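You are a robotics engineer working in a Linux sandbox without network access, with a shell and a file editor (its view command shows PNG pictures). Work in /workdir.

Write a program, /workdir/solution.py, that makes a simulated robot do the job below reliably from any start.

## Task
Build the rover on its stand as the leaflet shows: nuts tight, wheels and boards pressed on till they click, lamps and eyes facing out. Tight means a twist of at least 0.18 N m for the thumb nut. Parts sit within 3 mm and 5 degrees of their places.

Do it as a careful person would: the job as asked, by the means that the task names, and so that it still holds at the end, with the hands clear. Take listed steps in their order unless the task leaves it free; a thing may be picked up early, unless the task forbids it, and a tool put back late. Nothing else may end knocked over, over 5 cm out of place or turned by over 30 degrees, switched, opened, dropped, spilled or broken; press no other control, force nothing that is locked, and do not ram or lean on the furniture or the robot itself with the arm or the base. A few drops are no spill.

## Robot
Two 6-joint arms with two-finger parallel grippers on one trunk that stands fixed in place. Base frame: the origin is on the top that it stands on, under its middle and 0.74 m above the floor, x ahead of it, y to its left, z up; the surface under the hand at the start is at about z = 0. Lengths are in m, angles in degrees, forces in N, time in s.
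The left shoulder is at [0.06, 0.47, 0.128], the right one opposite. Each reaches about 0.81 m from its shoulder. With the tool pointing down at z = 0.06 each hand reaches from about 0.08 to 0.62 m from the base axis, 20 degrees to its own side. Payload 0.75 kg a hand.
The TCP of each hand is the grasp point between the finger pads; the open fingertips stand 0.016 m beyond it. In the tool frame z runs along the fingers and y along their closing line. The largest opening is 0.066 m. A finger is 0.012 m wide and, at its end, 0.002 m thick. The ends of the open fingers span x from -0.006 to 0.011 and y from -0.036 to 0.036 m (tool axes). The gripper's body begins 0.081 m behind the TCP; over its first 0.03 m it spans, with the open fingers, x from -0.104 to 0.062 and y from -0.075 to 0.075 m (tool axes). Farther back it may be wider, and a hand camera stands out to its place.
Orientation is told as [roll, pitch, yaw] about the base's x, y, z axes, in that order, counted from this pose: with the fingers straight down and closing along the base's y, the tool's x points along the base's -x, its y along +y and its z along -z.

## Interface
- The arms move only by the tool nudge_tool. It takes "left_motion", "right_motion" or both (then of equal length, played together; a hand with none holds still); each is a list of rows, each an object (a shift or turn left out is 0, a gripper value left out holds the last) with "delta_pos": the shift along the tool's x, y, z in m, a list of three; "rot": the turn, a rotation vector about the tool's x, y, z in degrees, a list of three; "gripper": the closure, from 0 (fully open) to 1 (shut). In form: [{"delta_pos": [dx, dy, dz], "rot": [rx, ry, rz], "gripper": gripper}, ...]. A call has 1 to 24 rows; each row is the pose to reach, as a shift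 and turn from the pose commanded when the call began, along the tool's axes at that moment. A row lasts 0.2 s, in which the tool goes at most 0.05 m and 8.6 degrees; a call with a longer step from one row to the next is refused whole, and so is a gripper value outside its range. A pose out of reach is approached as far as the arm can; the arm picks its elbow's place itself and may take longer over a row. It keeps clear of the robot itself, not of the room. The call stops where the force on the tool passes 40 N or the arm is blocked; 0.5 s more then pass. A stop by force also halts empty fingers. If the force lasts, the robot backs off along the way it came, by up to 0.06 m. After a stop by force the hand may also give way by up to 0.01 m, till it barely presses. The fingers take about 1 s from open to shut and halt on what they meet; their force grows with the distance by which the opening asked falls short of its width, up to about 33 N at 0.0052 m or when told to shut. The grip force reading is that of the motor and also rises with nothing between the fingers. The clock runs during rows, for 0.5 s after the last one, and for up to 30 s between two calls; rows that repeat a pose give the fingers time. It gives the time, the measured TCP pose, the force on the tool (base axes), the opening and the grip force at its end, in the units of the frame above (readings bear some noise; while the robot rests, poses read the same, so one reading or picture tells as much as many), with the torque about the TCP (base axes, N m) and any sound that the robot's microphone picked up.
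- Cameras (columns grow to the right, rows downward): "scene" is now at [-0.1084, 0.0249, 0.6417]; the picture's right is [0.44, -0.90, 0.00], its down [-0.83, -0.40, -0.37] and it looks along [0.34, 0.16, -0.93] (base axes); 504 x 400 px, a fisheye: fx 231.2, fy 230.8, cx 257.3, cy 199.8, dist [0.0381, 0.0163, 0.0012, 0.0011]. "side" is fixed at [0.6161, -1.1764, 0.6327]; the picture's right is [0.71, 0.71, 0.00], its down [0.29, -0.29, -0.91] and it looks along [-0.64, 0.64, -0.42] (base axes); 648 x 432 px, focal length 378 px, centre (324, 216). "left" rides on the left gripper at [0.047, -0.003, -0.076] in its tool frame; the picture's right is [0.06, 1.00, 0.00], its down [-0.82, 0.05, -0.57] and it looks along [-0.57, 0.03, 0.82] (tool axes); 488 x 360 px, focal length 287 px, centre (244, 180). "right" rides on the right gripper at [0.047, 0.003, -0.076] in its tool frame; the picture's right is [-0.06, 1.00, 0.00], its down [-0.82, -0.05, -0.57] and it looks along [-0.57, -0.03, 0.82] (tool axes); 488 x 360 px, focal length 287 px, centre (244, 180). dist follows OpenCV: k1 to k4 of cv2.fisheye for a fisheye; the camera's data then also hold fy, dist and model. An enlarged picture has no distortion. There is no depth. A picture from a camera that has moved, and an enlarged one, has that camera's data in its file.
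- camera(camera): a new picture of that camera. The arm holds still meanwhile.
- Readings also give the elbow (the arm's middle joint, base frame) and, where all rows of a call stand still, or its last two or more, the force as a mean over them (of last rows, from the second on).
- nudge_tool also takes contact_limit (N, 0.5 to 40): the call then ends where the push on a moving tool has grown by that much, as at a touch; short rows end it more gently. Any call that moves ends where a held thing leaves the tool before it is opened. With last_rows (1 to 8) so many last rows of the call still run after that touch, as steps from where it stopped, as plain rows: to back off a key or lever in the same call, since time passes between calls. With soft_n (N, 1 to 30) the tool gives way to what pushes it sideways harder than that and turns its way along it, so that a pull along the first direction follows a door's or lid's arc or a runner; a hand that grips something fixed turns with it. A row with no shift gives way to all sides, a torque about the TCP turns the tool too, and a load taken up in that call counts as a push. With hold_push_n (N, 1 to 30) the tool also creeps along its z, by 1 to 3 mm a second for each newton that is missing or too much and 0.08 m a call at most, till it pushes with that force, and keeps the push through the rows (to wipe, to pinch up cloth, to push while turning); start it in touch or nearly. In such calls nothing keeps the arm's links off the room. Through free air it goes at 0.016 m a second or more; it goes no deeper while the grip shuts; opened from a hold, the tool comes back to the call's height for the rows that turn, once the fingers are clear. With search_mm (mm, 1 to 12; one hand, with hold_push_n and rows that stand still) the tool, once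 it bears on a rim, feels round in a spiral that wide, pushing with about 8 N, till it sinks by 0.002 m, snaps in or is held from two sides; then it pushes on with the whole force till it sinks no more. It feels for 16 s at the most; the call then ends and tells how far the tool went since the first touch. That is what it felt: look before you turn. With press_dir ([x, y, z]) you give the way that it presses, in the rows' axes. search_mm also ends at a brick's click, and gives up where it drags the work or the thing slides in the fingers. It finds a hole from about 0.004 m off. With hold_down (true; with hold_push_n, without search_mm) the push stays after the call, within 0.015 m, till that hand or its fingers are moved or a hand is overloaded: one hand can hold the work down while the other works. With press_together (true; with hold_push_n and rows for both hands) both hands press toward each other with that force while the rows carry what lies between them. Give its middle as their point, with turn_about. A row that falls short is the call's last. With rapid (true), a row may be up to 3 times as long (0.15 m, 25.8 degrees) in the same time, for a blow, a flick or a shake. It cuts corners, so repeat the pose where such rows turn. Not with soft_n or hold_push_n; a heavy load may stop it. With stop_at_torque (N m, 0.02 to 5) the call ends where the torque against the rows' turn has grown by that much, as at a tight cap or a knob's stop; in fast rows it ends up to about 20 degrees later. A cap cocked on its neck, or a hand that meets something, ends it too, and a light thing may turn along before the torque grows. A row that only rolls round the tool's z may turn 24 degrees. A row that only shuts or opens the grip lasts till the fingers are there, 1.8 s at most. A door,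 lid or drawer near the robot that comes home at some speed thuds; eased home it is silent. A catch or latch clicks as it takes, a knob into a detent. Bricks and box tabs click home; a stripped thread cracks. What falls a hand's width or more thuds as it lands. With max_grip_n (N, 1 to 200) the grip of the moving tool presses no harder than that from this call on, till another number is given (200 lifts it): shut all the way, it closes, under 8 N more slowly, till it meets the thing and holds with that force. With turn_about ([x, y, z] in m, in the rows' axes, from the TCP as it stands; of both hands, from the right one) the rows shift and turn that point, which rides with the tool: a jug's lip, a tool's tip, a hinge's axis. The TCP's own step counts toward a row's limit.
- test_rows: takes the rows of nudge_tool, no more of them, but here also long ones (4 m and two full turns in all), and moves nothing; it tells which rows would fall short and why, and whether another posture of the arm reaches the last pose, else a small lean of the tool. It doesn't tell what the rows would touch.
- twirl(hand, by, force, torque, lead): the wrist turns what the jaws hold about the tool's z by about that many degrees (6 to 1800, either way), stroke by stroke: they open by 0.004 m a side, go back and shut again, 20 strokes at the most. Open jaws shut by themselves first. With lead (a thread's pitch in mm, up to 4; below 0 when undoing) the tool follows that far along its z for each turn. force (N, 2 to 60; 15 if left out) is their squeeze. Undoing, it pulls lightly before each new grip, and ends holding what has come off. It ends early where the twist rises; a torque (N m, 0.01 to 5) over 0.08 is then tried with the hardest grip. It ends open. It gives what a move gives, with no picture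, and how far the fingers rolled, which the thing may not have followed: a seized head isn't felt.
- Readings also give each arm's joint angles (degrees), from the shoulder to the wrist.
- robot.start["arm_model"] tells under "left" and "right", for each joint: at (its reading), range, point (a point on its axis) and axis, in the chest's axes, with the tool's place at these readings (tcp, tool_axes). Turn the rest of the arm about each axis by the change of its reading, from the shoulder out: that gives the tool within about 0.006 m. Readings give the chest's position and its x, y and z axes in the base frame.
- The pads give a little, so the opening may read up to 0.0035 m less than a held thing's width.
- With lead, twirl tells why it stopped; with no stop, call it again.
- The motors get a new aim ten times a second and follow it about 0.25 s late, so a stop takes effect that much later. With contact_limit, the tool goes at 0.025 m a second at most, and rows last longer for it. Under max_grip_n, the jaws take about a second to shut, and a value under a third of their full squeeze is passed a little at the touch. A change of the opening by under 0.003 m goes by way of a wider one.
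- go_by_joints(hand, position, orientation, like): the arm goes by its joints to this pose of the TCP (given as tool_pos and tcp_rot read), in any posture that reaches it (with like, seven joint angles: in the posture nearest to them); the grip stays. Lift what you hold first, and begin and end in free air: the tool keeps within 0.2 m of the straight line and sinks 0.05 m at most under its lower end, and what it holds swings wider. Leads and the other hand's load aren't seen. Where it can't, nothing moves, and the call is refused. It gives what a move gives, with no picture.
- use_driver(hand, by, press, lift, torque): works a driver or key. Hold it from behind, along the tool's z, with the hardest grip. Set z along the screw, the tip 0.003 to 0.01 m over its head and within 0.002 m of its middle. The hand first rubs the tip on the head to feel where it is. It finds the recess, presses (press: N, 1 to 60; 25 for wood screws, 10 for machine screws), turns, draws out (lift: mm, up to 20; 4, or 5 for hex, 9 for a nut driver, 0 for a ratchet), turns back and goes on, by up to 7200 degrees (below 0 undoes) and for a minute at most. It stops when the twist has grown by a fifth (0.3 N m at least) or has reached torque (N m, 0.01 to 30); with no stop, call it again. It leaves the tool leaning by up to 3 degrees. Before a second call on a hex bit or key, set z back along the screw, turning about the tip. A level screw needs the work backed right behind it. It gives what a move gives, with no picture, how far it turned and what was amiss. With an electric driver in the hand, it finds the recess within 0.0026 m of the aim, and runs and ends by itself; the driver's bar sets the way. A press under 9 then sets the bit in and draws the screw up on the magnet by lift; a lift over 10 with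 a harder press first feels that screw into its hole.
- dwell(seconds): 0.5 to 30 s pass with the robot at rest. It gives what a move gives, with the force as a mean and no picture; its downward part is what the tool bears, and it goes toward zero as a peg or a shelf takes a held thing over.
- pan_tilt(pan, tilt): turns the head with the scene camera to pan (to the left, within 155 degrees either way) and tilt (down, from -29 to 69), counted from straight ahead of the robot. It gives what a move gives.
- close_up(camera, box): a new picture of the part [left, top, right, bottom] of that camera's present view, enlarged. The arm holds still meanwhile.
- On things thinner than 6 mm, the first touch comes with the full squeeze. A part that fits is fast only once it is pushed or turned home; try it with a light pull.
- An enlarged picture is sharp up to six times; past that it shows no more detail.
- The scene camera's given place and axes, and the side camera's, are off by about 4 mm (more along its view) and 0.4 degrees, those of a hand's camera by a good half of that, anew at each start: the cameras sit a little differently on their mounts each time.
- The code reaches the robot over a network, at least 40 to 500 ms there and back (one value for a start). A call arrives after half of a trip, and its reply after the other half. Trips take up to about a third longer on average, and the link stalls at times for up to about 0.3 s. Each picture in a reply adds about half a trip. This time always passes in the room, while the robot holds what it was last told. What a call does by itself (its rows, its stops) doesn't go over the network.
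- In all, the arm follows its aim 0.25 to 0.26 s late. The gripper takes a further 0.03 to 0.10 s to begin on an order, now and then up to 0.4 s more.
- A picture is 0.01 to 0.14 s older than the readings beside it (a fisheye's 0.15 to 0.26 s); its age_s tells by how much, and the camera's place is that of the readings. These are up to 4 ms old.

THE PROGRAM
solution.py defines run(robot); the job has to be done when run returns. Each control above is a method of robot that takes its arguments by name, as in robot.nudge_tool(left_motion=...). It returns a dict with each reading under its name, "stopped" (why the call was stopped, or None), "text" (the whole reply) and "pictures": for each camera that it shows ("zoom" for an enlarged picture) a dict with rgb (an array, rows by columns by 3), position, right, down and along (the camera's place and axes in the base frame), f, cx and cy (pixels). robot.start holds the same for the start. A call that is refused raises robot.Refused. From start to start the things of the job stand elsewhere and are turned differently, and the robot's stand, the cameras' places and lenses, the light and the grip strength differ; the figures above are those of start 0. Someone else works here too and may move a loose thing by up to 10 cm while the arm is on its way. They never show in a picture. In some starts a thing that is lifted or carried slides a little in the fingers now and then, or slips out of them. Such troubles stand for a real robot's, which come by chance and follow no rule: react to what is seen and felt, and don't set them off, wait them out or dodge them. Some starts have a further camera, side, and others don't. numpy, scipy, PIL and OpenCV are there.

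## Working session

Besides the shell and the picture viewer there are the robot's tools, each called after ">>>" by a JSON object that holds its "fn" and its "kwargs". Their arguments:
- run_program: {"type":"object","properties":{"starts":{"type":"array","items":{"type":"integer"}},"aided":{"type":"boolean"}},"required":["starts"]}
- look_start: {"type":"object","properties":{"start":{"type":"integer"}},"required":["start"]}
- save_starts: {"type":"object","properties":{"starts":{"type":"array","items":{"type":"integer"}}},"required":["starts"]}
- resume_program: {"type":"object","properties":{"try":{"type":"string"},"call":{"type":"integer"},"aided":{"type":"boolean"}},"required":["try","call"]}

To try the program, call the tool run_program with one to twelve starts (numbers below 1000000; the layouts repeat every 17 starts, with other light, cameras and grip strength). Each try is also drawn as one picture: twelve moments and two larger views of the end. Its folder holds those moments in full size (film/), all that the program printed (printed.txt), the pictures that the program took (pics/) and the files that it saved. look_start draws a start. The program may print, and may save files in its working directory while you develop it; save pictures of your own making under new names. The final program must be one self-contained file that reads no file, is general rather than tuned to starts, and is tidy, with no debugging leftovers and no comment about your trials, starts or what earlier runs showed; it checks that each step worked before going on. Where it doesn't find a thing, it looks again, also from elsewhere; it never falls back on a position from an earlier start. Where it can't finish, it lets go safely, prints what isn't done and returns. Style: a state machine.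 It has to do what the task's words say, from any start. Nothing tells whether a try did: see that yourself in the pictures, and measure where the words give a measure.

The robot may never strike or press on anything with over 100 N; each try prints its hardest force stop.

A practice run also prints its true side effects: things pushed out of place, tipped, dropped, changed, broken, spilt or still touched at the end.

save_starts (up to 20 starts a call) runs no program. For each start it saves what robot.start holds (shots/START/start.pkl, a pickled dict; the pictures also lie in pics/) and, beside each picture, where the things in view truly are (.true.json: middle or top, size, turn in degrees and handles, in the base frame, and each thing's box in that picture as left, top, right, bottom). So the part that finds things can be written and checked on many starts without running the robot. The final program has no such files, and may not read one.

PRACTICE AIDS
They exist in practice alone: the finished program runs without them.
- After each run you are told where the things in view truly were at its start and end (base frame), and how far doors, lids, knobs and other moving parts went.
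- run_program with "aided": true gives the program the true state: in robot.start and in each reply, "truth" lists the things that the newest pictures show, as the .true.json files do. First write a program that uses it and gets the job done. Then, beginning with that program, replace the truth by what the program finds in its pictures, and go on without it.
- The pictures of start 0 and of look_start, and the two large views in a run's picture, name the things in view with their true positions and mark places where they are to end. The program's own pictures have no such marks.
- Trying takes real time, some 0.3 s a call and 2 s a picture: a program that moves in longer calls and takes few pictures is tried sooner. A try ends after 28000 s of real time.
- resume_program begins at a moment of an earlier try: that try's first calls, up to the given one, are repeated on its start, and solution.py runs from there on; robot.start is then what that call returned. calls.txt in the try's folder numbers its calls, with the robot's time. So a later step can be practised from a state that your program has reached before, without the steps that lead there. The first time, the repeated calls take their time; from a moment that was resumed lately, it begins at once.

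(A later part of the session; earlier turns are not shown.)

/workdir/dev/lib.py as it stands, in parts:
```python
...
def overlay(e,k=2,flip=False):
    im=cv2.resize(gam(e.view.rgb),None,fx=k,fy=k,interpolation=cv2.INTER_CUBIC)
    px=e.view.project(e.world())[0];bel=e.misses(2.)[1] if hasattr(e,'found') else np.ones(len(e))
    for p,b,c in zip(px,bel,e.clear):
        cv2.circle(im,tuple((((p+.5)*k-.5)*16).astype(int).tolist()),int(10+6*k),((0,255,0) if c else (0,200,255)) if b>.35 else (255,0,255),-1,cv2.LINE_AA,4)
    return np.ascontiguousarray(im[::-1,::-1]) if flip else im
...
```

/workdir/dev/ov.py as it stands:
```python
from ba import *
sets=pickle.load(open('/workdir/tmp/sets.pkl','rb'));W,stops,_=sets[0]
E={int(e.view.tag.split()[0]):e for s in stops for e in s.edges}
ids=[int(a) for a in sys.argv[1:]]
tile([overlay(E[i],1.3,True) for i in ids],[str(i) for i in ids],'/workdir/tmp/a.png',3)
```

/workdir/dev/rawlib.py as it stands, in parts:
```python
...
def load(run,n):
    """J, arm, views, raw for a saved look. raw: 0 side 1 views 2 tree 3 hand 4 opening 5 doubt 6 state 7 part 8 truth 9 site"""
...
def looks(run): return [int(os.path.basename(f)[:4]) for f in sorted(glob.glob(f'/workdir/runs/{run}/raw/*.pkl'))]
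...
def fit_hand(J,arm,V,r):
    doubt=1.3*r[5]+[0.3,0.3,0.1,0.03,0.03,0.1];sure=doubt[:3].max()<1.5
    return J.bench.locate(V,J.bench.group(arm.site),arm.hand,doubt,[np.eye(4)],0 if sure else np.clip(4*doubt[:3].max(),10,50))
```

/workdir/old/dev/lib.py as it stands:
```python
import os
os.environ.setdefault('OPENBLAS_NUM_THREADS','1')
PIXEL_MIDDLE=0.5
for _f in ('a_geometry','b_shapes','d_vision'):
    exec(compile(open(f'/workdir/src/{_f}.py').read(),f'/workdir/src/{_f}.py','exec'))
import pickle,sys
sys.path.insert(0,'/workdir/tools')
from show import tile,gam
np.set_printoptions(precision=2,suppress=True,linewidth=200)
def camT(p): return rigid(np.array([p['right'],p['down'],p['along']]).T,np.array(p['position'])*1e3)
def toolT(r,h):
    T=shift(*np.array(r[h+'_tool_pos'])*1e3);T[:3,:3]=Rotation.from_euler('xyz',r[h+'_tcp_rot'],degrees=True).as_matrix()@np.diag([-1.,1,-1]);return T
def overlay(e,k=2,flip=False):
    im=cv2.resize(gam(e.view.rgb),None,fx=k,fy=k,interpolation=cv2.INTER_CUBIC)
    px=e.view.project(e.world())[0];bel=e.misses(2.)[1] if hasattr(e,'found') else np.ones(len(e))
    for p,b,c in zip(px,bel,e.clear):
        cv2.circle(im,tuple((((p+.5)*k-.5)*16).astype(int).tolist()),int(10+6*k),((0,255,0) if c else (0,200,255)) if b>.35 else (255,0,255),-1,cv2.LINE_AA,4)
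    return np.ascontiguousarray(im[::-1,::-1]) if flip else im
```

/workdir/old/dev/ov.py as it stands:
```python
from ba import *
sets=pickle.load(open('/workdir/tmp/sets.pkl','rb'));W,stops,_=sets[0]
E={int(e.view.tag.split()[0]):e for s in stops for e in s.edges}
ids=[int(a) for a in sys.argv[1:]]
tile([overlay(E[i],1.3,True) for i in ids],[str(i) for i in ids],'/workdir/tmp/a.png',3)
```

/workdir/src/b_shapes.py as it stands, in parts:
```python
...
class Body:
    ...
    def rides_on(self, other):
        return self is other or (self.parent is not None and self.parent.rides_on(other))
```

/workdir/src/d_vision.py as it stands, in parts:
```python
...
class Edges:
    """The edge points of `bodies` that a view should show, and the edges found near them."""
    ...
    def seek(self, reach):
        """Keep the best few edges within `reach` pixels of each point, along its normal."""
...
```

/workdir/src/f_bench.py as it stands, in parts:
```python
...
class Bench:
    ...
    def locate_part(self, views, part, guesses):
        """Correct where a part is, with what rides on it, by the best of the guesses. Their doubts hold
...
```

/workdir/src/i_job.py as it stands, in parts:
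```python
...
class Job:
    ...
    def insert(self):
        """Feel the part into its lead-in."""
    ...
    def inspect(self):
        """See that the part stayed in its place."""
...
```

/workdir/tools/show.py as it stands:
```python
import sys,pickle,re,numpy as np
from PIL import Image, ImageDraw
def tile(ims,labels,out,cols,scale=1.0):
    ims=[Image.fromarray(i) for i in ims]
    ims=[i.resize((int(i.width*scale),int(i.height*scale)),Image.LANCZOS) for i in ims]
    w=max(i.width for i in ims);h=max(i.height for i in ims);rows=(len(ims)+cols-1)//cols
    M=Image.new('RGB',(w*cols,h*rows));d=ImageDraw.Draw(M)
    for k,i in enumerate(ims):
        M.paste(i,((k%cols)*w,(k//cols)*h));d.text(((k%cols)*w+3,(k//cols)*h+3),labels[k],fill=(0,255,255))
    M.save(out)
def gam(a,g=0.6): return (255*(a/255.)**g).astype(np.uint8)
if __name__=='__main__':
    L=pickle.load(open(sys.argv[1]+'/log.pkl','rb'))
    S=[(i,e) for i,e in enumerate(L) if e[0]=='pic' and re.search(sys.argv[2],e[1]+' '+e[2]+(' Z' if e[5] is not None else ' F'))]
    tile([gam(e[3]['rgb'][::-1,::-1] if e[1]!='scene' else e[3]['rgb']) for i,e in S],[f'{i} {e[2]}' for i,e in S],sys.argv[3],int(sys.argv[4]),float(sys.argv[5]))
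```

```bash
cd /workdir && cat src/f_bench.py
```

```text
# ---------------------------------------------------------------- the bench

FLAT = np.array([1, 1, 0, 0, 0, 1.0])  # the ways in which a resting thing can move


@dataclass
class Guess:
    """Where a part may be: `rise` higher than thought, give or take `doubt` along and about each
    axis. To be believed, a guess has to meet more of the part's edges by the share `handicap`."""

    doubt: tuple
    handicap: float = 0.0
    rise: float = 0.0


UNMOVED = (Guess((0.7, 0.7, 0.1, 0.1, 0.1, 1)),)
RESTING = Guess((2, 2, 0.3, 0.2, 0.2, 3)), Guess((5, 5, 0.5, 1, 1, 10), 0.1)
FALLEN = Guess((4, 4, 0.5, 1, 1, 8)), Guess((4, 4, 5, 12, 12, 8), 0.15)
GRIPPED = Guess((0.7, 0.4, 0.15, 0.3, 0.7, 0.7)), Guess((2.5, 0.5, 0.5, 1, 1, 1), 0.1)
PLACED = (*UNMOVED, *(Guess((3, 3, 3, 6, 6, 6), 0.1, rise) for rise in (0, 4)))
CARRIED = (Guess((0.12, 0.3, 0.5, 0.3, 0.8, 0.5)),
           *(Guess((0.2, 0.3, 1.2, 0.3, 0.8, 0.5), 0.05, rise) for rise in (-1.5, -3.5, -6)),
           *(Guess((0.2, 0.3, 1.5, 0.3, 0.8, 0.5), 0.12, rise) for rise in (2.5, 6, 11)),
           Guess((2.5, 0.5, 2, 1, 0.8, 1), 0.12), Guess((2.5, 0.5, 3, 1, 8, 1), 0.3))


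def fisheye_pixel(picture, point):
    x, y, z = carry(inv(camera_pose(picture)), point)
    angle = np.arctan2(np.hypot(x, y), z)
    radius = angle * (1 + picture['dist'] @ angle ** np.array([2, 4, 6, 8])) / np.hypot(x, y)
    return np.array([picture['cx'] + picture['f'] * radius * x, picture['cy'] + picture['fy'] * radius * y])


def grid(x, y, z, pitch):
    xs, ys = np.meshgrid(np.arange(*x, float(pitch)), np.arange(*y, float(pitch)), indexing='ij')
    return np.stack([xs, ys, np.full_like(xs, z)], axis=-1)


def grown(mask, by):
    return cv2.dilate(mask.astype(np.uint8), np.ones((2 * by + 1,) * 2, np.uint8)) > 0


def tints(image):
    """Brightness and two colour differences, which count for more."""
    return image.astype(np.float32) @ np.array([[0.33, 1, 0.75], [0.33, -1, 0.75], [0.33, 0, -1.5]], np.float32)


class Chart:
    """The pictures taken from the place of the first, drawn as a map of a level plane."""

    def __init__(self, views, x, y, height, pitch):
        self.eye, self.height, self.pitch = views[0].camera.pose[:3, 3], height, pitch
        self.points = grid(x, y, height, pitch)
        self.image, best = np.zeros(self.points.shape) + WOOD, np.full(self.points.shape[:2], np.inf)
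        for view in views:
            pixels = view.project(self.points)[0]
            off_centre = np.abs(pixels - view.centre).max(-1)
            better = view.contains(pixels, 0) & (off_centre < best) & (norm(view.camera.pose[:3, 3] - self.eye) < 5)
            blurred = cv2.GaussianBlur(view.smooth, (0, 0), 0.4 * pitch)
            self.image[better], best[better] = view.sample(pixels, blurred)[better], off_centre[better]

    def paint(self, bodies, points):
        """Which points of the plane the bodies cover, and with what colour."""
        _, which, _, colour = cast(bodies, self.eye, unit(points.reshape(-1, 3) - self.eye))
        return (which >= 0).reshape(points.shape[:2]), np.nan_to_num(colour, nan=120).reshape(points.shape)

    def blank(self, bodies):
        """Paint things that are already found out of the map."""
        inside = grown(self.paint(bodies, self.points)[0], 2)
        ring = grown(inside, 4) & ~inside
        if ring.any():
            self.image[inside] = np.median(self.image[ring], axis=0)

    def match(self, bodies, ground, reach):
        """How much the bodies look like the map at best, and the shift within `reach` that takes them there."""
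        corners = np.vstack([body.corners for body in bodies]) - self.eye
        corners = self.eye + corners * (self.height - self.eye[2]) / corners[:, 2:]
        points = grid(*zip(corners.min(0)[:2] - 4 * self.pitch, corners.max(0)[:2] + 4 * self.pitch), self.height, self.pitch)
        points = points[:len(self.points), :self.points.shape[1]]
        covered, colour = self.paint(bodies, points)
        portrait = cv2.GaussianBlur(tints(np.where(covered[..., None], colour, ground)), (0, 0), 0.7)
        score = cv2.matchTemplate(tints(self.image), portrait, cv2.TM_CCOEFF_NORMED, mask=grown(covered, 3).astype(np.uint8))
        shifts = self.points[:len(score), :score.shape[1]] - points[0, 0]
        score = np.where((score < 1) & (np.linalg.norm(shifts, axis=-1) < reach), score, -1)
        return score.max(), shift(*shifts.reshape(-1, 3)[score.argmax()])


class Bench:
    """What stands where, as the cameras tell it."""

    AREA = (-140, 420), (-520, 520)

    def __init__(self, link, arms):
        self.link, self.arms = link, arms
        self.table = Body('table', shape=Shape(Solid((-200, 600), (-600, 600), (-200, 0), WOOD, weight=0), spacing=50))
        self.head = Body('scene')
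        self.stand = Body('stand', shape=stand_shape())
        self.trays, self.parts = [], []
        for name, (shape, parts) in PACKING.items():
            self.trays.append(Body(name, shape=shape))
            self.parts += [Body(key, self.trays[-1], place, form) for key, (form, place) in parts.items()]
        self.sites = [*self.trays, self.stand]
        self.things = [*self.sites, *self.parts]
        self.scene = [self.table, *self.things]
        self.named = {thing.name: thing for thing in self.things}

    def group(self, base):
        return [thing for thing in self.things if thing.rides_on(base)]

    def site_of(self, thing):
        return next(site for site in self.sites if thing.rides_on(site))

    def site_near(self, point):
        return min(self.sites, key=lambda site: site.shape.distance(carry(inv(site.pose), [point]), 1e3))

    def packed(self, part):
        """Where a part lay in its tray."""
        return next(self.named[tray].pose @ parts[part.name][1] for tray, (_, parts) in PACKING.items() if part.name in parts)

    def top(self, site):
        return max(thing.corners[:, 2].max() for thing in self.group(site))

    def ground(self, spot):
        """The height of the table or of a tray's floor."""
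        return TRAY_FLOOR * any(tray.shape.distance(carry(inv(tray.pose), [[*spot, 1]]), 1) < 0 for tray in self.trays)

    # How far a step has got

    def seat(self, step):
        return self.named[step.base].pose @ step.seat

    def way(self, step):
        return self.named[step.base].pose[:3, :3] @ step.way

    def short(self, step):
        """How far the part still has to go."""
        return dot((self.seat(step) - self.named[step.part].pose)[:3, 3], self.way(step))

    def is_within(self, step, short):
        """Whether the part is in line with its seat, turned as it should be, and at most this far short of it."""
        seat, pose, way = self.seat(step), self.named[step.part].pose, self.way(step)
        turns = np.array([untwist(pose @ like @ inv(seat))[3:] for like in step.likes])
        turned = np.linalg.norm(np.cross(turns, way) if step.is_round else turns, axis=1).min()
        return turned < 4 and norm(np.cross((pose - seat)[:3, 3], way)) < 2.5 and -2 < self.short(step) < short

    def is_entered(self, step):
        return self.is_within(step, max(2.5, step.entry - 2.5))

    def is_home(self, step):
        return self.is_within(step, 2)

    # From the head

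    def overview(self, points=((120, 270, 0), (120, 0, 0), (120, -270, 0))):
        """Enlarged pictures from the head around points, and the head's pose as it is told."""
        wide = self.link.call('camera', camera='scene')['pictures']['scene']
        views = []
        for point in points:
            middle = np.clip(fisheye_pixel(wide, point), 66, np.array(wide['rgb'].shape[1::-1]) - 66)
            box = [int(v) for v in (*(middle - 66), *(middle + 66))]
            picture = self.link.call('close_up', camera='scene', box=box)['pictures']['zoom']
            views.append(View(picture, Body('zoom', self.head, inv(camera_pose(wide)) @ camera_pose(picture))))
        return views, camera_pose(wide)

    def sweep(self, site, chart, reach, most):
        """Shift a site within `reach`, and turn it by up to `most`, to where it looks most like the map."""
        for angles in np.arange(-most, most, 9), np.arange(-6, 7, 2):
            first, tried = site.pose, []
            for angle in angles:
                site.pose = first @ turn(z=angle)
                score, move = chart.match(self.group(site), WOOD, reach)
                tried.append((score, move @ site.pose))
            site.pose, reach = max(tried, key=itemgetter(0))[1], 30

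    def survey(self):
        """Find both trays and the stand. Tells whether all three are sure."""
        views, self.head.pose = self.overview()
        chart = Chart(views, *self.AREA, 8, 4)
        for site in self.sites:
            site.pose = shift(*np.mean(self.AREA, axis=1))
            self.sweep(site, chart, np.inf, 90 if site is self.stand else 180)
            chart.blank(self.group(site))
            Fit(views, self.group(site), [self.table, *self.group(site)], {site: FLAT * 5}, (8, 4))
        free = {self.head: [4, 4, 6, 0.4, 0.4, 0.4], **{site: FLAT * 50 for site in self.sites}}
        fit = Fit(views, self.things, self.scene, free, (5, 3))
        return all(fit.match(self.group(site))[0] > 0.45 for site in self.sites)

    def refind(self, site):
        """See whether a tray or the stand has been moved. The last millimetres are left to the hands."""
        chart, before = Chart(self.overview()[0], *self.AREA, 8, 4), site.pose
        for other in self.sites:
            if other is not site:
                chart.blank(self.group(other))
        self.sweep(site, chart, 160, 63)
        fit = self.locate(self.overview([site.middle])[0], self.group(site), site, FLAT * 5,
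                          [np.eye(4), inv(site.pose) @ before], 10)
        moved = fit.match()[0] > 0.45 and norm(untwist(inv(before) @ site.pose)) > 4
        if not moved:
            site.pose = before
        for arm in self.arms:
            if site in arm.sites:
                arm.sites[site].unsettle(site.pose[:3, 3], 3, 1)
                arm.known.discard(site)

    # From a hand

    def views(self, arm, part=None):
        """A picture from a hand's camera, and an enlarged one of a small part."""
        wide = self.link.call('camera', camera=arm.side)['pictures'][arm.side]
        views = [View(wide, arm.camera, arm.fingers)]
        if part is not None and part.shape.size < LARGE:
            size = 2 * views[0].centre + 1
            half = size / (5.2 if part.shape.size < 45 else 3.8)
            middle = np.clip(views[0].project(part.middle)[0], half, size - half)
            box = [int(v) for v in (*(middle - half), *(middle + half))]
            picture = self.link.call('close_up', camera=arm.side, box=box)['pictures']['zoom']
            views.append(View(picture, Body('zoom', arm.camera, inv(camera_pose(wide)) @ camera_pose(picture)), arm.fingers))
        return views

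    def locate(self, views, bodies, mover, doubt, offsets=(np.eye(4),), slide=0):
        """Fit `mover` from each offset in turn till one is good, and keep the best."""
        first, wide, tried = mover.local, [view for view in views if view.f < 1.5 * views[0].f], []
        for offset in offsets:
            mover.local = first @ offset
            fit = Fit(wide, bodies, self.scene, {mover: doubt}, (12, 6, 4) if slide > 20 else (6, 4), slide)
            tried.append((fit.match()[0], mover.local))
            if tried[-1][0] > 0.72:
                break
        mover.local = max(tried, key=itemgetter(0))[1]
        return Fit(views, bodies, self.scene, {mover: doubt}, (5, 3))

    def locate_part(self, views, part, guesses):
        """Correct where a part is, with what rides on it, by the best of the guesses. Their doubts hold
        for the pads that hold the part, or else for level axes through its middle. Gives the share of
        its edges that were met, less the handicap."""
        base = mover = part.parent
        if all(base is not arm.pads for arm in self.arms):
            mover = Body('middle', local=shift(*part.middle))
        part.attach(mover)
        first, best = mover.pose, (-1, mover.pose)
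        for guess in guesses:
            if best[0] < 0.98 - guess.handicap:
                mover.pose = shift(z=guess.rise) @ first
                slide = (0, 8, 22)[np.searchsorted([0.5, 2], max(guess.doubt[:3]))]
                share = self.locate(views, self.group(part), mover, guess.doubt, slide=slide).match()[0]
                best = max(best, (share - guess.handicap, mover.pose), key=itemgetter(0))
        share, mover.pose = best
        part.attach(base)
        return share

    def locate_hand(self, arm, views, but=None):
        """Correct where a hand is from what its camera sees of its site. Gives the share of the
        site's edges that were met; one part may be left out of that."""
        doubt = 1.3 * arm.calibration.doubt(arm.joints) + [0.3, 0.3, 0.1, 0.03, 0.03, 0.1]
        offsets = [twist(doubt * [0, 0, up, 0, 0, about]) for up in (0, 0.6, -0.6) for about in (0, 0.8, -0.8)]
        sure, group = doubt[:3].max() < 1.5, self.group(arm.site)
        fit = self.locate(views, group, arm.hand, doubt, offsets[:1] if sure else offsets,
                          0 if sure else np.clip(4 * doubt[:3].max(), 10, 50))
        share, seen = fit.match([thing for thing in group if not thing.rides_on(but)])
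        share = max(share, fit.match()[0])
        if share > 0.5:
            arm.calibration.learn(arm.joints, arm.hand.pose, 2 * fit.covariance)
        arm.note(arm.reply)
        return share if seen > 40 else 1.0

    def locate_camera(self, arm):
        """Correct how a camera sits on its hand from the open fingers. Tells whether they were seen."""
        arm.set_opening(Arm.OPEN + 0.15)
        views = self.views(arm, Body('gap', arm.hand, shape=Shape(Solid(span(5), span(Arm.OPEN / 2), span(5), ANY))))
        Fit(views[:1], arm.fingers, [], {arm.camera: [3, 3, 3, 0.01, 0.01, 0.2]}, (14, 8, 4), slide=20)
        return Fit(views, arm.fingers, [], {arm.camera: [3, 3, 3, 0.05, 0.05, 0.2]}, (6, 4, 3)).match()[0] > 0.6

    # Lost parts

    def candidates(self, part, views, centre, radius, pitch, before):
        """Scored poses in which a part may lie within a radius of a point, the likeliest first.
        It is a little likelier to stand upright, and to be turned as in the pose `before`."""
        reach = radius + 0.75 * part.shape.size
        chart = Chart(views, span(min(reach, 330), centre[0]), span(reach, centre[1]), centre[2], pitch)
        others = [thing for thing in self.scene if not thing.rides_on(part)]
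        for other in self.parts:
            if other is not part and (not other.rides_on(self.stand) or other.shape.size == part.shape.size):
                chart.blank([other])
        found = []
        for rest in part.shape.resting_poses():
            rough = []
            for angle, ground in product(range(0, 360, 12), (GREY, WOOD)):
                part.pose = turn(z=heading(before) + angle) @ rest
                part.pose = shift(*centre - part.middle) @ part.pose
                score, move = chart.match([part], ground, radius)
                rough.append((score + 0.02 * (angle == 0), move @ part.pose))
            for score, pose in distinct(rough, part.shape, 12, 50)[:5]:
                part.pose = pose
                ray = unit(part.middle - chart.eye)
                ground = chart.eye[2] + ray[2] * min(cast(others, chart.eye, ray[None])[0][0], -chart.eye[2] / ray[2])
                ground = ground if ground > 15 else self.ground(part.middle[:2])
                part.pose = shift(*ray * (ground + carry(rest, part.shape.middle)[2] - part.middle[2]) / ray[2]) @ pose
                share = self.locate_part(views, part, FALLEN)
                seen = sum(Edges(view, [part], self.scene).weight.sum() for view in views)
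                odds = 1 + 0.05 * (lean(part.pose) < 30) + 0.07 * (norm(untwist(inv(before) @ part.pose)[3:]) < 50)
                found.append((share * np.sqrt(max(score, 0)) * (seen / 100) ** 0.2 * odds, part.pose))
        return distinct(found, part.shape, 20, 360)

    # Room

    def room(self, arm, pose, opening, but=None):
        """The room that a hand would have at a pose, leaving out a part and what rides on it."""
        pieces = [(arm.hand.shape, pose)]
        pieces += [(finger.shape, pose @ shift(y=s * opening / 2)) for finger, s in zip(arm.fingers, (1, -1))]
        return min(thing.shape.gap(shape, inv(thing.pose) @ place)
                   for thing in self.scene if not thing.rides_on(but) for shape, place in pieces)

    def is_free(self, part, pose):
        """Whether a part could be set down at a pose."""
        return all(thing.shape.gap(part.shape, inv(thing.pose) @ shift(z=3) @ pose) > 2.5
                   for thing in self.things if thing is not part)

    def hang(self, arm, pose):
        """How far below the fingertips the hand or what it holds would reach at a pose, with some to spare."""
        held = [thing for thing in (arm.hand, *self.things) if thing.rides_on(arm.hand)]
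        lowest = min(carry(pose @ inv(arm.hand.pose), thing.corners)[:, 2].min() - 0.1 * thing.shape.size for thing in held)
        return max(0, pose[2, 3] - lowest)

    def travel_height(self, arm, goal):
        """How high the fingertips must go to pass over all things on the way to a pose."""
        way = np.linspace(arm.hand.pose[:2, 3], goal[:2, 3], 12)
        tops = [thing.corners[:, 2].max() for thing in self.things if not thing.rides_on(arm.hand)
                and np.linalg.norm(way[:, None] - thing.corners[:, :2], axis=-1).min() < 130]
        return max(tops, default=0) + max(self.hang(arm, arm.hand.pose), self.hang(arm, goal)) + 20


def distinct(scored, shape, apart, turned):
    """Scored poses of a shape, best first, without those that are much like a better one."""
    kept = []
    for score, pose in sorted(scored, key=itemgetter(0), reverse=True):
        if all(norm(carry(pose - other, shape.middle)) > apart or norm(untwist(inv(other) @ pose)[3:]) > turned
               for _, other in kept):
            kept.append((score, pose))
    return kept
```

```bash
cd /workdir && cat dev/harness.py dev/mock.py dev/lib.py
```

```text
# development wrapper: logs states, moves and fits; saves overlays and checkpoints for resume_program
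import lib,traceback
from lib import *
G=type('G',(),dict(n=0,clock=0.,robot=None,job=None,k=0,f=None,truth=None,quiet=False))
def say(*a):
    if G.f is None: G.f=open('log.txt','a')
    print(f'{G.n:4d} {G.clock:6.0f}',*[' '.join(str(x).split()) for x in a],file=G.f,flush=True)
SKIP=('left_','right_','clock','chest','head pan','left joints','right joints','truth')
def wrapper(): return W
class Wrap:
    def __reduce__(s): return (wrapper,())
    def __getattr__(s,n):
        if n.startswith('__'): raise AttributeError(n)
        if n in('start','Refused'): return getattr(G.robot,n)
        def f(**k):
            G.n+=1
            try: r=getattr(G.robot,n)(**k)
            except G.robot.Refused as e: say('!! refused',n,e);raise
            G.clock=r.get('clock',G.clock)
            if r.get('truth'): G.truth=r['truth']
            if n not in('camera','close_up','test_rows') or 'heard' in r['text']:
                t=[l for l in r['text'].split('\n') if l and not l.startswith(SKIP) and l!='every row is in reach']
                if t: say('  >>',n,' | '.join(t)[:600])
            return r
        return f
W=Wrap()
def hook(cls,name,after):
    old=getattr(cls,name)
    def new(self,*a,**k):
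        if G.job is None: return old(self,*a,**k)
        pre=after(self,None,a,k,True);r=old(self,*a,**k);after(self,(r,pre),a,k,False);return r
    setattr(cls,name,new)
def h_locate(B,r,a,k,before):
    views,bodies,mover=a[:3]
    if before: return mover.local
    fit,first=r;J=G.job;G.k+=1;extra=''
    if G.quiet: return
    if J.todo and J.plan and bodies==[J.part]:
        P=J.part;e=untwist(inv(J.seat())@P.pose);extra=f'| seat {e.round(1)}' if norm(e[:3])<100 else ''
        if P.rides_on(J.arm.hand): extra+=f' hold {untwist(inv(J.arm.hand.pose)@P.pose@J.plan.hold).round(1)}'
    say(f'  fit#{G.k}',mover.name,untwist(inv(first)@mover.local).round(1),'m %.2f/%d'%fit.match(),extra)
    for i,v in enumerate(views):
        if not hasattr(v,'im'): v.im=gam(v.rgb);v.file=f'ov/{G.n-len(views)+1+i:04d}_{J.todo[0].part.replace(" ","-") if J.todo else "end"}_{J.state}.jpg'
    for e in fit.edges:
        for p,b in zip(e.view.project(e.world())[0],e.misses(2.)[1]):
            cv2.circle(e.view.im,tuple((p*16).astype(int).tolist()),11,((0,255,0) if len(bodies)>1 else (0,220,255)) if b>.35 else (255,0,255),-1,cv2.LINE_AA,4)
    for v in views: cv2.imwrite(v.file,v.im[:,:,::-1] if v.camera.rides_on(B.head) else v.im[::-1,::-1,::-1],[1,92])
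def h_move(A,r,a,k,before):
    if not before: say('  move',A.side[0],'to',a[0][:3,3].round(),'miss',untwist(inv(a[0])@A.hand.pose).round(1),'F',np.round(A.reply[A.side+'_ft_force']))
def h_wiggle(A,r,a,k,before):
    if before: return A.hand.pose
    say('  wiggle',a[2],'went',untwist(inv(r[1])@A.hand.pose).round(1),'F',np.round(A.reply[A.side+'_ft_force']))
def h_grip(A,r,a,k,before):
    if before: return A.hand.pose
    say('  grip',a[0],'->',round(A.opening,1),A.reply[A.side+'_finger_force'],'went',untwist(inv(r[1])@A.hand.pose).round(1))
def h_cand(B,r,a,k,before):
    G.quiet=before
    if before: return time.time()
    part,views=a[:2];keep=part.pose
    say('  candidates %.0fs'%(time.time()-r[1]),*[f'{s:.2f} {carry(p,part.shape.middle).round()} {untwist(p)[3:].round()};' for s,p in r[0][:4]])
    pickle.dump((G.job,a),open(f'raw/cand{G.n:04d}.pk','wb'))
    im=gam(views[0].rgb)
    for (s,p),c in zip(r[0],((0,255,0),(0,220,255),(255,0,255))):
        part.pose=p;e=Edges(views[0],[part],[part],3)
        for q in e.pixels: cv2.circle(im,tuple((q*16).astype(int).tolist()),8,c,-1,cv2.LINE_AA,4)
    part.pose=keep;cv2.imwrite(f'ov/{G.n:04d}_cand.jpg',im[:,:,::-1])
hook(Bench,'candidates',h_cand)
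_roll=Arm.roll
def roll(a,w,opening,**k):
    try: _roll(a,w,opening,**k)
    finally:
        J=G.job;say('  roll','%.1f'%a.joints[5],'lag',(a.aim-a.joints)[5].round(2),'axis',(carry(a.hand.pose,[2.9,0,0])-J.seat()[:3,3]).round(1),'T',a.reply[a.side+'_wrist_torque'][2],round(a.twist(),2),round(a.opening,1))
Arm.roll=roll
def _ti(s,*a):
    Exception.__init__(s,*a);say('!! trouble',type(s).__name__,*a)
Trouble.__init__=_ti
def h_refind(B,r,a,k,before):
    if not before: say("  refind",a[0].name,a[0].pose[:3,3].round(1),round(heading(a[0].pose),1))
hook(Bench,'refind',h_refind)
hook(Bench,'locate',h_locate);hook(Arm,'move',h_move);hook(Arm,'travel',h_move);hook(Arm,'wiggle',h_wiggle);hook(Arm,'grip',h_grip)
def setstate(J,s):
    J.__dict__['state']=s
    if G.job is not J: return
    say('==',s,J.todo[0].part if J.todo else '',f'{J.arm.side[0]} yaw {heading(J.part.pose@J.plan.hold):.0f}>{heading(J.seat()@J.plan.hold):.0f} tilt {lean(J.plan.hold):.0f} w {J.plan.width} {J.plan.step.finish if J.is_final() else J.seat()[:3,3].round()}' if s=='approach' else '')
    pickle.dump(J,open(f'ck/{G.n:04d}.pkl','wb'))
    if G.stop and G.stop(J): raise SystemError('stop')
Job.state=property(lambda J:J.__dict__['state'],setstate)
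_views=Bench.views
def views(B,arm,*a,**k):
    V=_views(B,arm,*a,**k)
    pickle.dump((arm.side,[(cv2.imencode('.png',v.rgb)[1],v.f,v.centre,v.camera.local) for v in V],{b.name:(b.parent and b.parent.name,b.local) for b in B.things+[arm.pads]},arm.hand.pose,arm.opening,arm.calibration.doubt(arm.joints),G.job.state,G.job.todo and G.job.todo[0].part,G.truth,arm.site and arm.site.name,arm.joints,arm.calibration.state),open(f'raw/{G.n:04d}.pkl','wb'))
    return V
Bench.views=views
SH={}
for nm,(sh,ps) in PACKING.items(): SH[nm]=sh;SH.update({k:v[0] for k,v in ps.items()})
def getshape(k): return SH.get(k)
Shape.__reduce__=lambda s:(getshape,(next((k for k,v in SH.items() if v is s),None),))
def go(robot,resume=None,prep=None,stop=None):
    G.robot=robot;G.stop=stop;t0=time.time()
    for d in('ov','ck','raw'): os.makedirs(d,exist_ok=True)
    if resume:
        J=pickle.load(open(resume,'rb'));G.n=int(resume[-8:-4]);F=Bench(W,J.arms);J.bench.stand.shape=F.stand.shape;J.bench.table.shape=F.table.shape
        fin=J.plan and J.todo and J.is_final();J.todo=[t if t.finish=='squeeze' else s for t in J.todo for s in LEAFLET if s.part==t.part]
        if fin: J.plan.step=J.todo[0]
        for a in J.arms:
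            a.hand.shape=GRIPPER_BODY
            for f,s in zip(a.fingers,(1,-1)): f.shape=finger_shape(s)
    else: J=Job(W)
    G.job=J
    try:
        if prep: prep(J)
        J.run()
    except Exception as e:
        say('!!',repr(e));G.f.write(traceback.format_exc())
        try:
            W.dwell(seconds=2);r=W.camera(camera='scene');pickle.dump((r,W.camera(camera=J.arm.side)),open('end.pkl','wb'))
        except Exception: pass
        print('FAILED',J.state,J.todo and J.todo[0].part,repr(e))
    print(f'real {time.time()-t0:.0f} left {len(J.todo)}')
# kinematic mock robot with a flat-shaded renderer: catches code errors offline. usage: mock.py START [regex of parts] [drop:part:rest ...]
import harness,shutil
from lib import *
rng=np.random.default_rng(0)
def render(scene,pose,f,cx,cy,w,h):
    k=1.5;u,v=np.meshgrid((np.arange(int(w/k))+.5)*w/int(w/k),(np.arange(int(h/k))+.5)*h/int(h/k));rays=unit(np.stack([(u-cx)/f,(v-cy)/f,u*0+1],-1).reshape(-1,3))@pose[:3,:3].T
    d,wh,so,col=cast(scene[::-1],pose[:3,3],rays);P=(rays*np.minimum(d,2000)[:,None]).reshape(*u.shape,3)
    n=unit(np.cross(np.gradient(P,axis=0),np.gradient(P,axis=1)));im=np.nan_to_num(col,nan=165).reshape(P.shape)*(.85+.15*np.abs(n[...,2:]))
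    return np.clip(cv2.resize(im,(w,h),interpolation=cv2.INTER_LINEAR)+rng.normal(0,1.5,(h,w,3)),0,255).astype(np.uint8)
class Mock:
    class Refused(Exception): pass
    def __init__(s,st,drops={}):
        import dry
        J=dry.job(st);s.start=J.link.start;s.B=J.bench;s.A={a.side:a for a in J.arms};s.held={};s.sounds=[];s.latched=set();s.turn={};s.drops=drops;s.clock=0
        for a in J.arms: a.calibration.state[:6]=rng.normal(0,.7,6);a.T=0;a.hand.pose=a.calibration.pose(a.joints)
    def reply(s,stopped=None):
        s.clock+=1;r=dict(stopped=stopped,text='heard: '+', '.join(s.sounds) if s.sounds else '',clock=s.clock);s.sounds=[]
        for k,a in s.A.items():
            t=a.chain.forward(a.joints)@inv(TCP_TO_HAND)@turn(y=180)
            r.update({k+'_tool_pos':t[:3,3]/1e3,k+'_tcp_rot':Rotation.from_matrix(t[:3,:3]).as_euler('xyz',degrees=True),k+'_joint angles':np.insert(a.joints,2,0).round(1),k+'_gripper_width':a.opening/1e3,k+'_ft_force':[0,0,0],k+'_wrist_torque':[0,0,a.T],k+'_finger_force':0})
        return r
    def seat(s,p): st=next(x for x in LEAFLET if x.part==p.name);b=s.B.named[st.base];return st,b,b.pose@st.seat
    def to(s,a,pose):
        q6=a.joints[5];a.aim=a.chain.inverse(pose,a.aim);a.joints=a.aim-a.drag(a.aim)[0]+np.clip(a.joints-a.aim+a.drag(a.aim)[0],-a.drag(a.aim)[1],a.drag(a.aim)[1]);a.hand.pose=a.calibration.pose(a.joints);p=s.held.get(a.side);a.T=0
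        if not p: return
        st,b,seat=s.seat(p);way=b.pose[:3,:3]@st.way;d=(seat-p.pose)[:3,3];floor=6.2 if st.finish=='screw' else 0
        if p.parent is not a.hand:
            s.turn[p]=s.turn.get(p,0)+q6-a.joints[5];p.pose=seat@shift(z=max(0,6.2-s.turn[p]/360));a.T=max(0,s.turn[p]-2200)*.04;return
        over=floor-dot(d,way) if norm(np.cross(d,way))<4 else 0
        if norm(np.cross(d,way))>=4:
            way=np.array([0,0,-1.]);k=s.B.packed(p);over=k[2,3]-p.pose[2,3] if norm((k-p.pose)[:2,3])<5 and lean(p.pose)<5 else s.B.ground(p.middle[:2])-carry(p.pose,p.shape.corner)[:,2].min()
        elif over>0 and st.finish=='press' and p not in s.latched: s.latched.add(p);s.sounds+=['snap']+['pop']*(p.name=='green board');s.latched-={s.B.named['computer']} if p.name=='green board' else set()
        if over>0: a.hand.pose=shift(*-over*way)@a.hand.pose;a.joints=a.calibration.inverse(a.hand.pose,a.joints)
        if p.name in s.drops and p.pose[2,3]>60:
            m=p.middle[:2]+rng.normal(0,8,2);rest=p.shape.resting_poses()[s.drops.pop(p.name)];p.attach(None);s.held.pop(a.side);a.set_opening(0)
            for _ in range(300):
                p.pose=shift(*m,s.B.ground(m))@turn(z=rng.uniform(-180,180))@rest;m=m+rng.normal(0,5,2)
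                if s.B.is_free(p,p.pose): break
            harness.say('MOCK drop',p.middle.round(),untwist(p.pose)[3:].round());return 'the held thing left the tool'
    def nudge_tool(s,left_motion=None,right_motion=None,**k):
        a=s.A['left' if left_motion else 'right'];rows=left_motion or right_motion;assert len(rows)<=24;t=a.chain.forward(a.aim)@inv(TCP_TO_HAND)
        for r in rows:
            if 'gripper' in r: s.grip(a,66*(1-r['gripper']))
            stop=s.to(a,t@twist(np.r_[np.multiply(r['delta_pos'],1e3),r['rot']])@TCP_TO_HAND)
            if stop: return s.reply(stop)
        return s.reply()
    def grip(s,a,o):
        p=s.held.get(a.side)
        if o>0:
            a.set_opening(o)
            if p:
                st,b,seat=s.seat(p);near=norm((seat-p.pose)[:3,3]);p.attach(b if near<9 else None);s.held.pop(a.side)
                if near<3: p.pose=seat
        elif not p:
            w=a.opening;a.set_opening(0);D={p:[min(cast([p],carry(a.hand.pose,[x,w/2*k,1]),-k*a.hand.pose[None,:3,1])[0][0] for x in(-4,0,4)) for k in(1,-1)] for p in s.B.parts}
            for p,d in sorted(D.items(),key=lambda x:sum(x[1])):
                if sum(d)<w:
                    a.set_opening((41 if p.name=='chassis' else w-sum(d))-1);s.held[a.side]=p;st,b,seat=s.seat(p)
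                    if st.finish=='press' and p.parent is b and p not in s.latched: s.latched.add(p);s.sounds+=['snap']
                    if not(st.finish=='screw' and p.parent is b): p.attach(a.hand);p.local=shift(y=(d[0]-d[1])/2*(p.name!='chassis'))@p.local
                    break
    def go_by_joints(s,hand,position,orientation,like):
        s.to(s.A[hand],tcp_pose({hand+'_tcp_rot':orientation,hand+'_tool_pos':position},hand)@TCP_TO_HAND);return s.reply()
    def pan_tilt(s,**k): return s.reply()
    dwell=pan_tilt
    def test_rows(s,**k): return {'text':'every row is in reach'}
    def camera(s,camera,box=None):
        pose=s.B.head.pose if camera=='scene' else s.A[camera].camera.pose;p=dict(s.start['pictures'][camera]);h,w=p['rgb'].shape[:2]
        if box and camera=='scene':
            d=np.array([(box[0]+box[2])/2-p['cx'],(box[1]+box[3])/2-p['cy']])/p['f'];d=d*np.tan(norm(d))/norm(d);w=h=504;p.update(f=760,cx=252-760*d[0],cy=252-760*d[1])
        elif box: k=w/(box[2]-box[0]);p.update(f=p['f']*k,cx=(p['cx']-box[0])*k,cy=(p['cy']-box[1])*k)
        p.update(position=pose[:3,3]/1e3,right=pose[:3,0],down=pose[:3,1],along=pose[:3,2])
        if box or camera!='scene': p['rgb']=render(s.B.scene+[f for a in s.A.values() for f in a.fingers],pose,p['f'],p['cx'],p['cy'],w,h)
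        return dict(text='',pictures={'zoom' if box else camera:p})
    close_up=camera
if __name__=='__main__':
    st=int(sys.argv[1]);d=f'/workdir/runs/mock_start{st}';shutil.rmtree(d,ignore_errors=True);os.makedirs(d);os.chdir(d)
    M=Mock(st,{x.split(':')[0]:int(x.split(':')[1]) for x in sys.argv[3:]})
    def prep(J):
        J.todo=[t for t in J.todo if re.search(sys.argv[2] if len(sys.argv)>2 else '',t.part)]
        for t in LEAFLET[:LEAFLET.index(J.todo[-1])]:
            if t not in J.todo:
                for B in(J.bench,M.B): B.named[t.part].parent=B.named[t.base];B.named[t.part].local=t.seat
        import lib;lib.LEAFLET=LEAFLET[:LEAFLET.index(J.todo[-1])+1]
    harness.go(M,prep=prep)
import os,glob
os.environ.setdefault('OPENBLAS_NUM_THREADS','1')
for _f in sorted(glob.glob('/workdir/src/*.py')):
    exec(compile(open(_f).read(),_f,'exec'))
import pickle,sys,time
sys.path.insert(0,'/workdir/tools')
from show import tile,gam
cv2.setNumThreads(1)
np.set_printoptions(precision=2,suppress=True,linewidth=200)
def overlay(e,k=2,flip=False):
    im=cv2.resize(gam(e.view.rgb),None,fx=k,fy=k,interpolation=cv2.INTER_CUBIC)
    px=e.view.project(e.world())[0];bel=e.misses(2.)[1] if hasattr(e,'found') else np.ones(len(e))
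    for p,b,c in zip(px,bel,e.clear):
        cv2.circle(im,tuple((((p+.5)*k-.5)*16).astype(int).tolist()),int(10+6*k),((0,255,0) if c else (0,200,255)) if b>.35 else (255,0,255),-1,cv2.LINE_AA,4)
    return np.ascontiguousarray(im[::-1,::-1]) if flip else im
class Rec:
    """robot wrapper that logs every call"""
    def __init__(s,robot): s.r=robot;s.start=robot.start;s.Refused=robot.Refused;s.log=[('start',{},robot.start,None)];s.tag=None
    def __getattr__(s,n):
        if n.startswith('__'): raise AttributeError(n)
        def f(**k):
            r=getattr(s.r,n)(**k);s.log.append((n,k,r,s.tag));return r
        return f
    def save(s): pickle.dump(s.log,open('log.pkl','wb'))
```

```bash
cd /workdir && cat tools/sub.py && python3 - <<'E'
import sys;sys.path.insert(0,'tools')
from sub import *
import inspect
print(inspect.signature(sub))
E
(timeout 570 python3 dev/mock.py 1 > tmp/m1.txt 2>&1 &) ; (timeout 570 python3 dev/mock.py 2 'computer|green|purple|blue|bar|finder' 'computer:0' > tmp/m2.txt 2>&1 &) ; sleep 240; cat tmp/m1.txt tmp/m2.txt; tail -n 3 runs/mock_start1/log.txt runs/mock_start2/log.txt
```

```text
def sub(p,*pairs):
    p='/workdir/'+p;s=open(p).read()
    for a,b in pairs:
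        assert a in s,(p,a);s=s.replace(a,b)
    open(p,'w').write(s)
def between(p,a,b,new):
    p='/workdir/'+p;s=open(p).read();i=s.index(a);j=s.index(b,i+1) if b else len(s);open(p,'w').write(s[:i]+new+s[j:])
(p, *pairs)
The rover is built.
real 113 left 0
The rover is built.
real 62 left 0
==> runs/mock_start1/log.txt <==
1009    575 move r to [ 340. -380. 190.] miss [ 0. 0. 0.1 0. -0. 0. ] F [0 0 0]
1010    576 == report  
1010    576 == None  

==> runs/mock_start2/log.txt <==
 348    154 move r to [ 340. -380. 190.] miss [-0. -0. 0. 0. -0. 0.] F [0 0 0]
 349    155 == report  
 349    155 == None  
```

```bash
cd /workdir && grep -h "== approach range" runs/022_start*/log.txt; grep -n "== " runs/022_start3/log.txt | grep range | head -20; cat tools/ov.py; cat dev/rawlib.py; cat dev/dry.py
```

```text
1917   1722 == approach range finder r yaw 83>77 tilt 0 w 15 lower
1964   1766 == approach range finder r yaw 77>78 tilt 15 w 15 lower
1391   1720 == approach range finder r yaw 87>100 tilt 0 w 15 lower
1439   1794 == approach range finder l yaw -80>-80 tilt 0 w 15 lower
1723   1624 == approach range finder r yaw 87>83 tilt 23 w 15 lower
1335:1723   1624 == approach range finder r yaw 87>83 tilt 23 w 15 lower
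1339:1726   1633 == take range finder 
1349:1733   1642 == bring range finder 
1354:1736   1646 == insert range finder 
1380:1756   1669 == lower range finder 
1385:1759   1671 == release range finder 
1388:1762   1677 == inspect range finder 
# usage: ov.py RUN regex|a-b [cols] [scale] [step]  -> tmp/a.png
import sys,glob,re,os,numpy as np
from PIL import Image
from show import tile
F=[]
for run,pat in (x.split(':') for x in sys.argv[1].split('+')):
    fs=sorted(glob.glob(f'/workdir/runs/{run}/ov/*.jpg'));m=re.fullmatch(r'(\d+)-(\d+)',pat);num=lambda f:int(os.path.basename(f)[:4])
    F+=[f for f in fs if (int(m[1])<=num(f)<=int(m[2]) if m else num(f) in map(int,pat.split(',')) if re.fullmatch(r'[\d,]+',pat) else re.search(pat,os.path.basename(f)))]
a=sys.argv[2:]+[None]*3;F=F[::int(a[2] or 1)][:24]
tile([np.array(Image.open(f)) for f in F],[f.split('/')[-3][9:]+' '+os.path.basename(f)[:-4] for f in F],'/workdir/tmp/a.png',int(a[0] or 4),float(a[1] or .8))
import harness
from lib import *
_J={}
def loadck(f): return mend(pickle.load(open(f,'rb')))
def mend(J):
    J.bench.scene=[J.bench.table,*J.bench.things];F=Bench(None,J.arms);J.bench.stand.shape=F.stand.shape;J.bench.table.shape=F.table.shape
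    for a in J.arms:
        a.hand.shape=GRIPPER_BODY
        for f,s in zip(a.fingers,(1,-1)): f.shape=finger_shape(s)
    return J
def raw(run,n): return pickle.load(open(f'/workdir/runs/{run}/raw/{n:04d}.pkl','rb'))
def load(run,n):
    """J, arm, views, raw for a saved look. raw: 0 side 1 views 2 tree 3 hand 4 opening 5 doubt 6 state 7 part 8 truth 9 site"""
    if run not in _J: _J[run]=loadck(sorted(glob.glob(f'/workdir/runs/{run}/ck/*.pkl'))[1])
    J=_J[run];r=raw(run,n);arm=next(a for a in J.arms if a.side==r[0])
    by={b.name:b for b in J.bench.things+[a.hand for a in J.arms]+[arm.pads]}
    for k,(p,l) in r[2].items(): by[k].parent=by.get(p);by[k].local=l
    for a in J.arms: a.hand.pose=a.home
    arm.hand.pose=r[3];arm.set_opening(r[4]);arm.site=by.get(r[9]);V=[]
    for i,(png,f,c,l) in enumerate(r[1]):
        V.append(View(dict(rgb=cv2.imdecode(png,1),f=f,cx=c[0]+.5,cy=c[1]+.5),Body('zoom',arm.camera,l) if i else arm.camera,arm.fingers))
    return J,arm,V,r
def looks(run): return [int(os.path.basename(f)[:4]) for f in sorted(glob.glob(f'/workdir/runs/{run}/raw/*.pkl'))]
NAMES={'chassis':'chassis','motor':'motor','wheel':'wheel','spacer':'spacer','battery':'battery','deck':'rover deck','nut':'nut','computer':'computer','green':'shield','bar':'light bar','finder':'finder','stand':'stand'}
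def true_of(B,r,part):
    """truth entry of a part and the error of its middle against the truth, both relative to the stand"""
    key=next((v for k,v in NAMES.items() if k in part.name),None);T=r[8] or []
    st=[t for t in T if 'stand' in t['name']];c=[t for t in T if key and key in t['name']]
    if not st or not c: return None,None
    off=np.multiply(st[0]['centre'],1e3)-B.stand.middle
    t=min(c,key=lambda t:norm(np.multiply(t['centre'],1e3)-off-part.middle))
    return t,part.middle+off-np.multiply(t['centre'],1e3)
def fit_hand(J,arm,V,r):
    doubt=1.3*r[5]+[0.3,0.3,0.1,0.03,0.03,0.1];sure=doubt[:3].max()<1.5
    return J.bench.locate(V,J.bench.group(arm.site),arm.hand,doubt,[np.eye(4)],0 if sure else np.clip(4*doubt[:3].max(),10,50))
# plan every step offline on logged surveys
from lib import *
class Replay:
    Refused=KeyError
    def __init__(s,L): s.L=L;s.start=L[0][2];s.i=2
    def camera(s,**k): s.i+=1;return s.L[s.i-1][2]
    close_up=camera
    def test_rows(s,**k): return {'text':'every'}
def job(st):
    L=pickle.load(open(f'/workdir/runs/008_start{st}/log.pkl','rb'));J=Job(Replay(L));assert J.bench.survey();return J
def solve(J,step):
    o='';part=J.bench.named[step.part]
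    for _ in range(4):
        p=Planner(J.bench,step).plan()
        if not p: o+='NONE';break
        part.local=part.local@p.like;a=part.pose@p.hold;part.parent=J.bench.named[p.step.base];part.local=p.step.seat;b=part.pose@p.hold
        o+=f'{p.arm.side[0]}{heading(a):.0f}/{lean(a):.0f}>{heading(b):.0f}/{lean(b):.0f}'.replace('/0','')+('' if p.width==step.grips[0].width else '*')
        if p.step is step: break
        o+='@%.0f,%.0f;'%tuple(part.pose[:2,3])
    part.parent=J.bench.named[step.base];part.local=step.seat
    return o
if __name__=='__main__':
  for st in map(int,sys.argv[1:]):
    J=job(st);t=time.time();o=[''.join(w[:3] for w in s.part.split())+':'+solve(J,s) for s in LEAFLET]
    print(st,'%.0fs'%(time.time()-t),' '.join(o),flush=True)
```

```bash
cd /workdir && cat > tmp/f1.py <<'E'
import sys;sys.path.insert(0,'/workdir/dev')
from rawlib import *
ims=[];names=[]
for run,ns in (('022_start3',[n for n in looks('022_start3') if 1723<=n<=1770]),):
    print(ns)
    for n in ns[0:4]+ns[-2:]:
        J,arm,V,r=load(run,n);B=J.bench;P=B.named['range finder'];fit_hand(J,arm,V,r)
        if P.rides_on(arm.hand): s=B.locate_part(V,P,CARRIED)
        else: s=B.locate_part(V,P,RESTING)
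        e=Edges(V[1],[P],B.scene,3);e.seek(4)
        ims.append(overlay(e,2,True));names.append(f'{n} {r[6]} {s:.2f}')
tile(ims,names,'tmp/a.png',3,.65)
E
python3 tmp/f1.py
```

```text
[1726, 1728, 1732, 1736, 1739, 1743, 1747, 1750, 1756, 1759, 1765]Traceback (most recent call last):
  File "/workdir/tmp/f1.py", line 10, in <module>
    e=Edges(V[1],[P],B.scene,3);e.seek(4)
            ~^^^
IndexError: list index out of range
```

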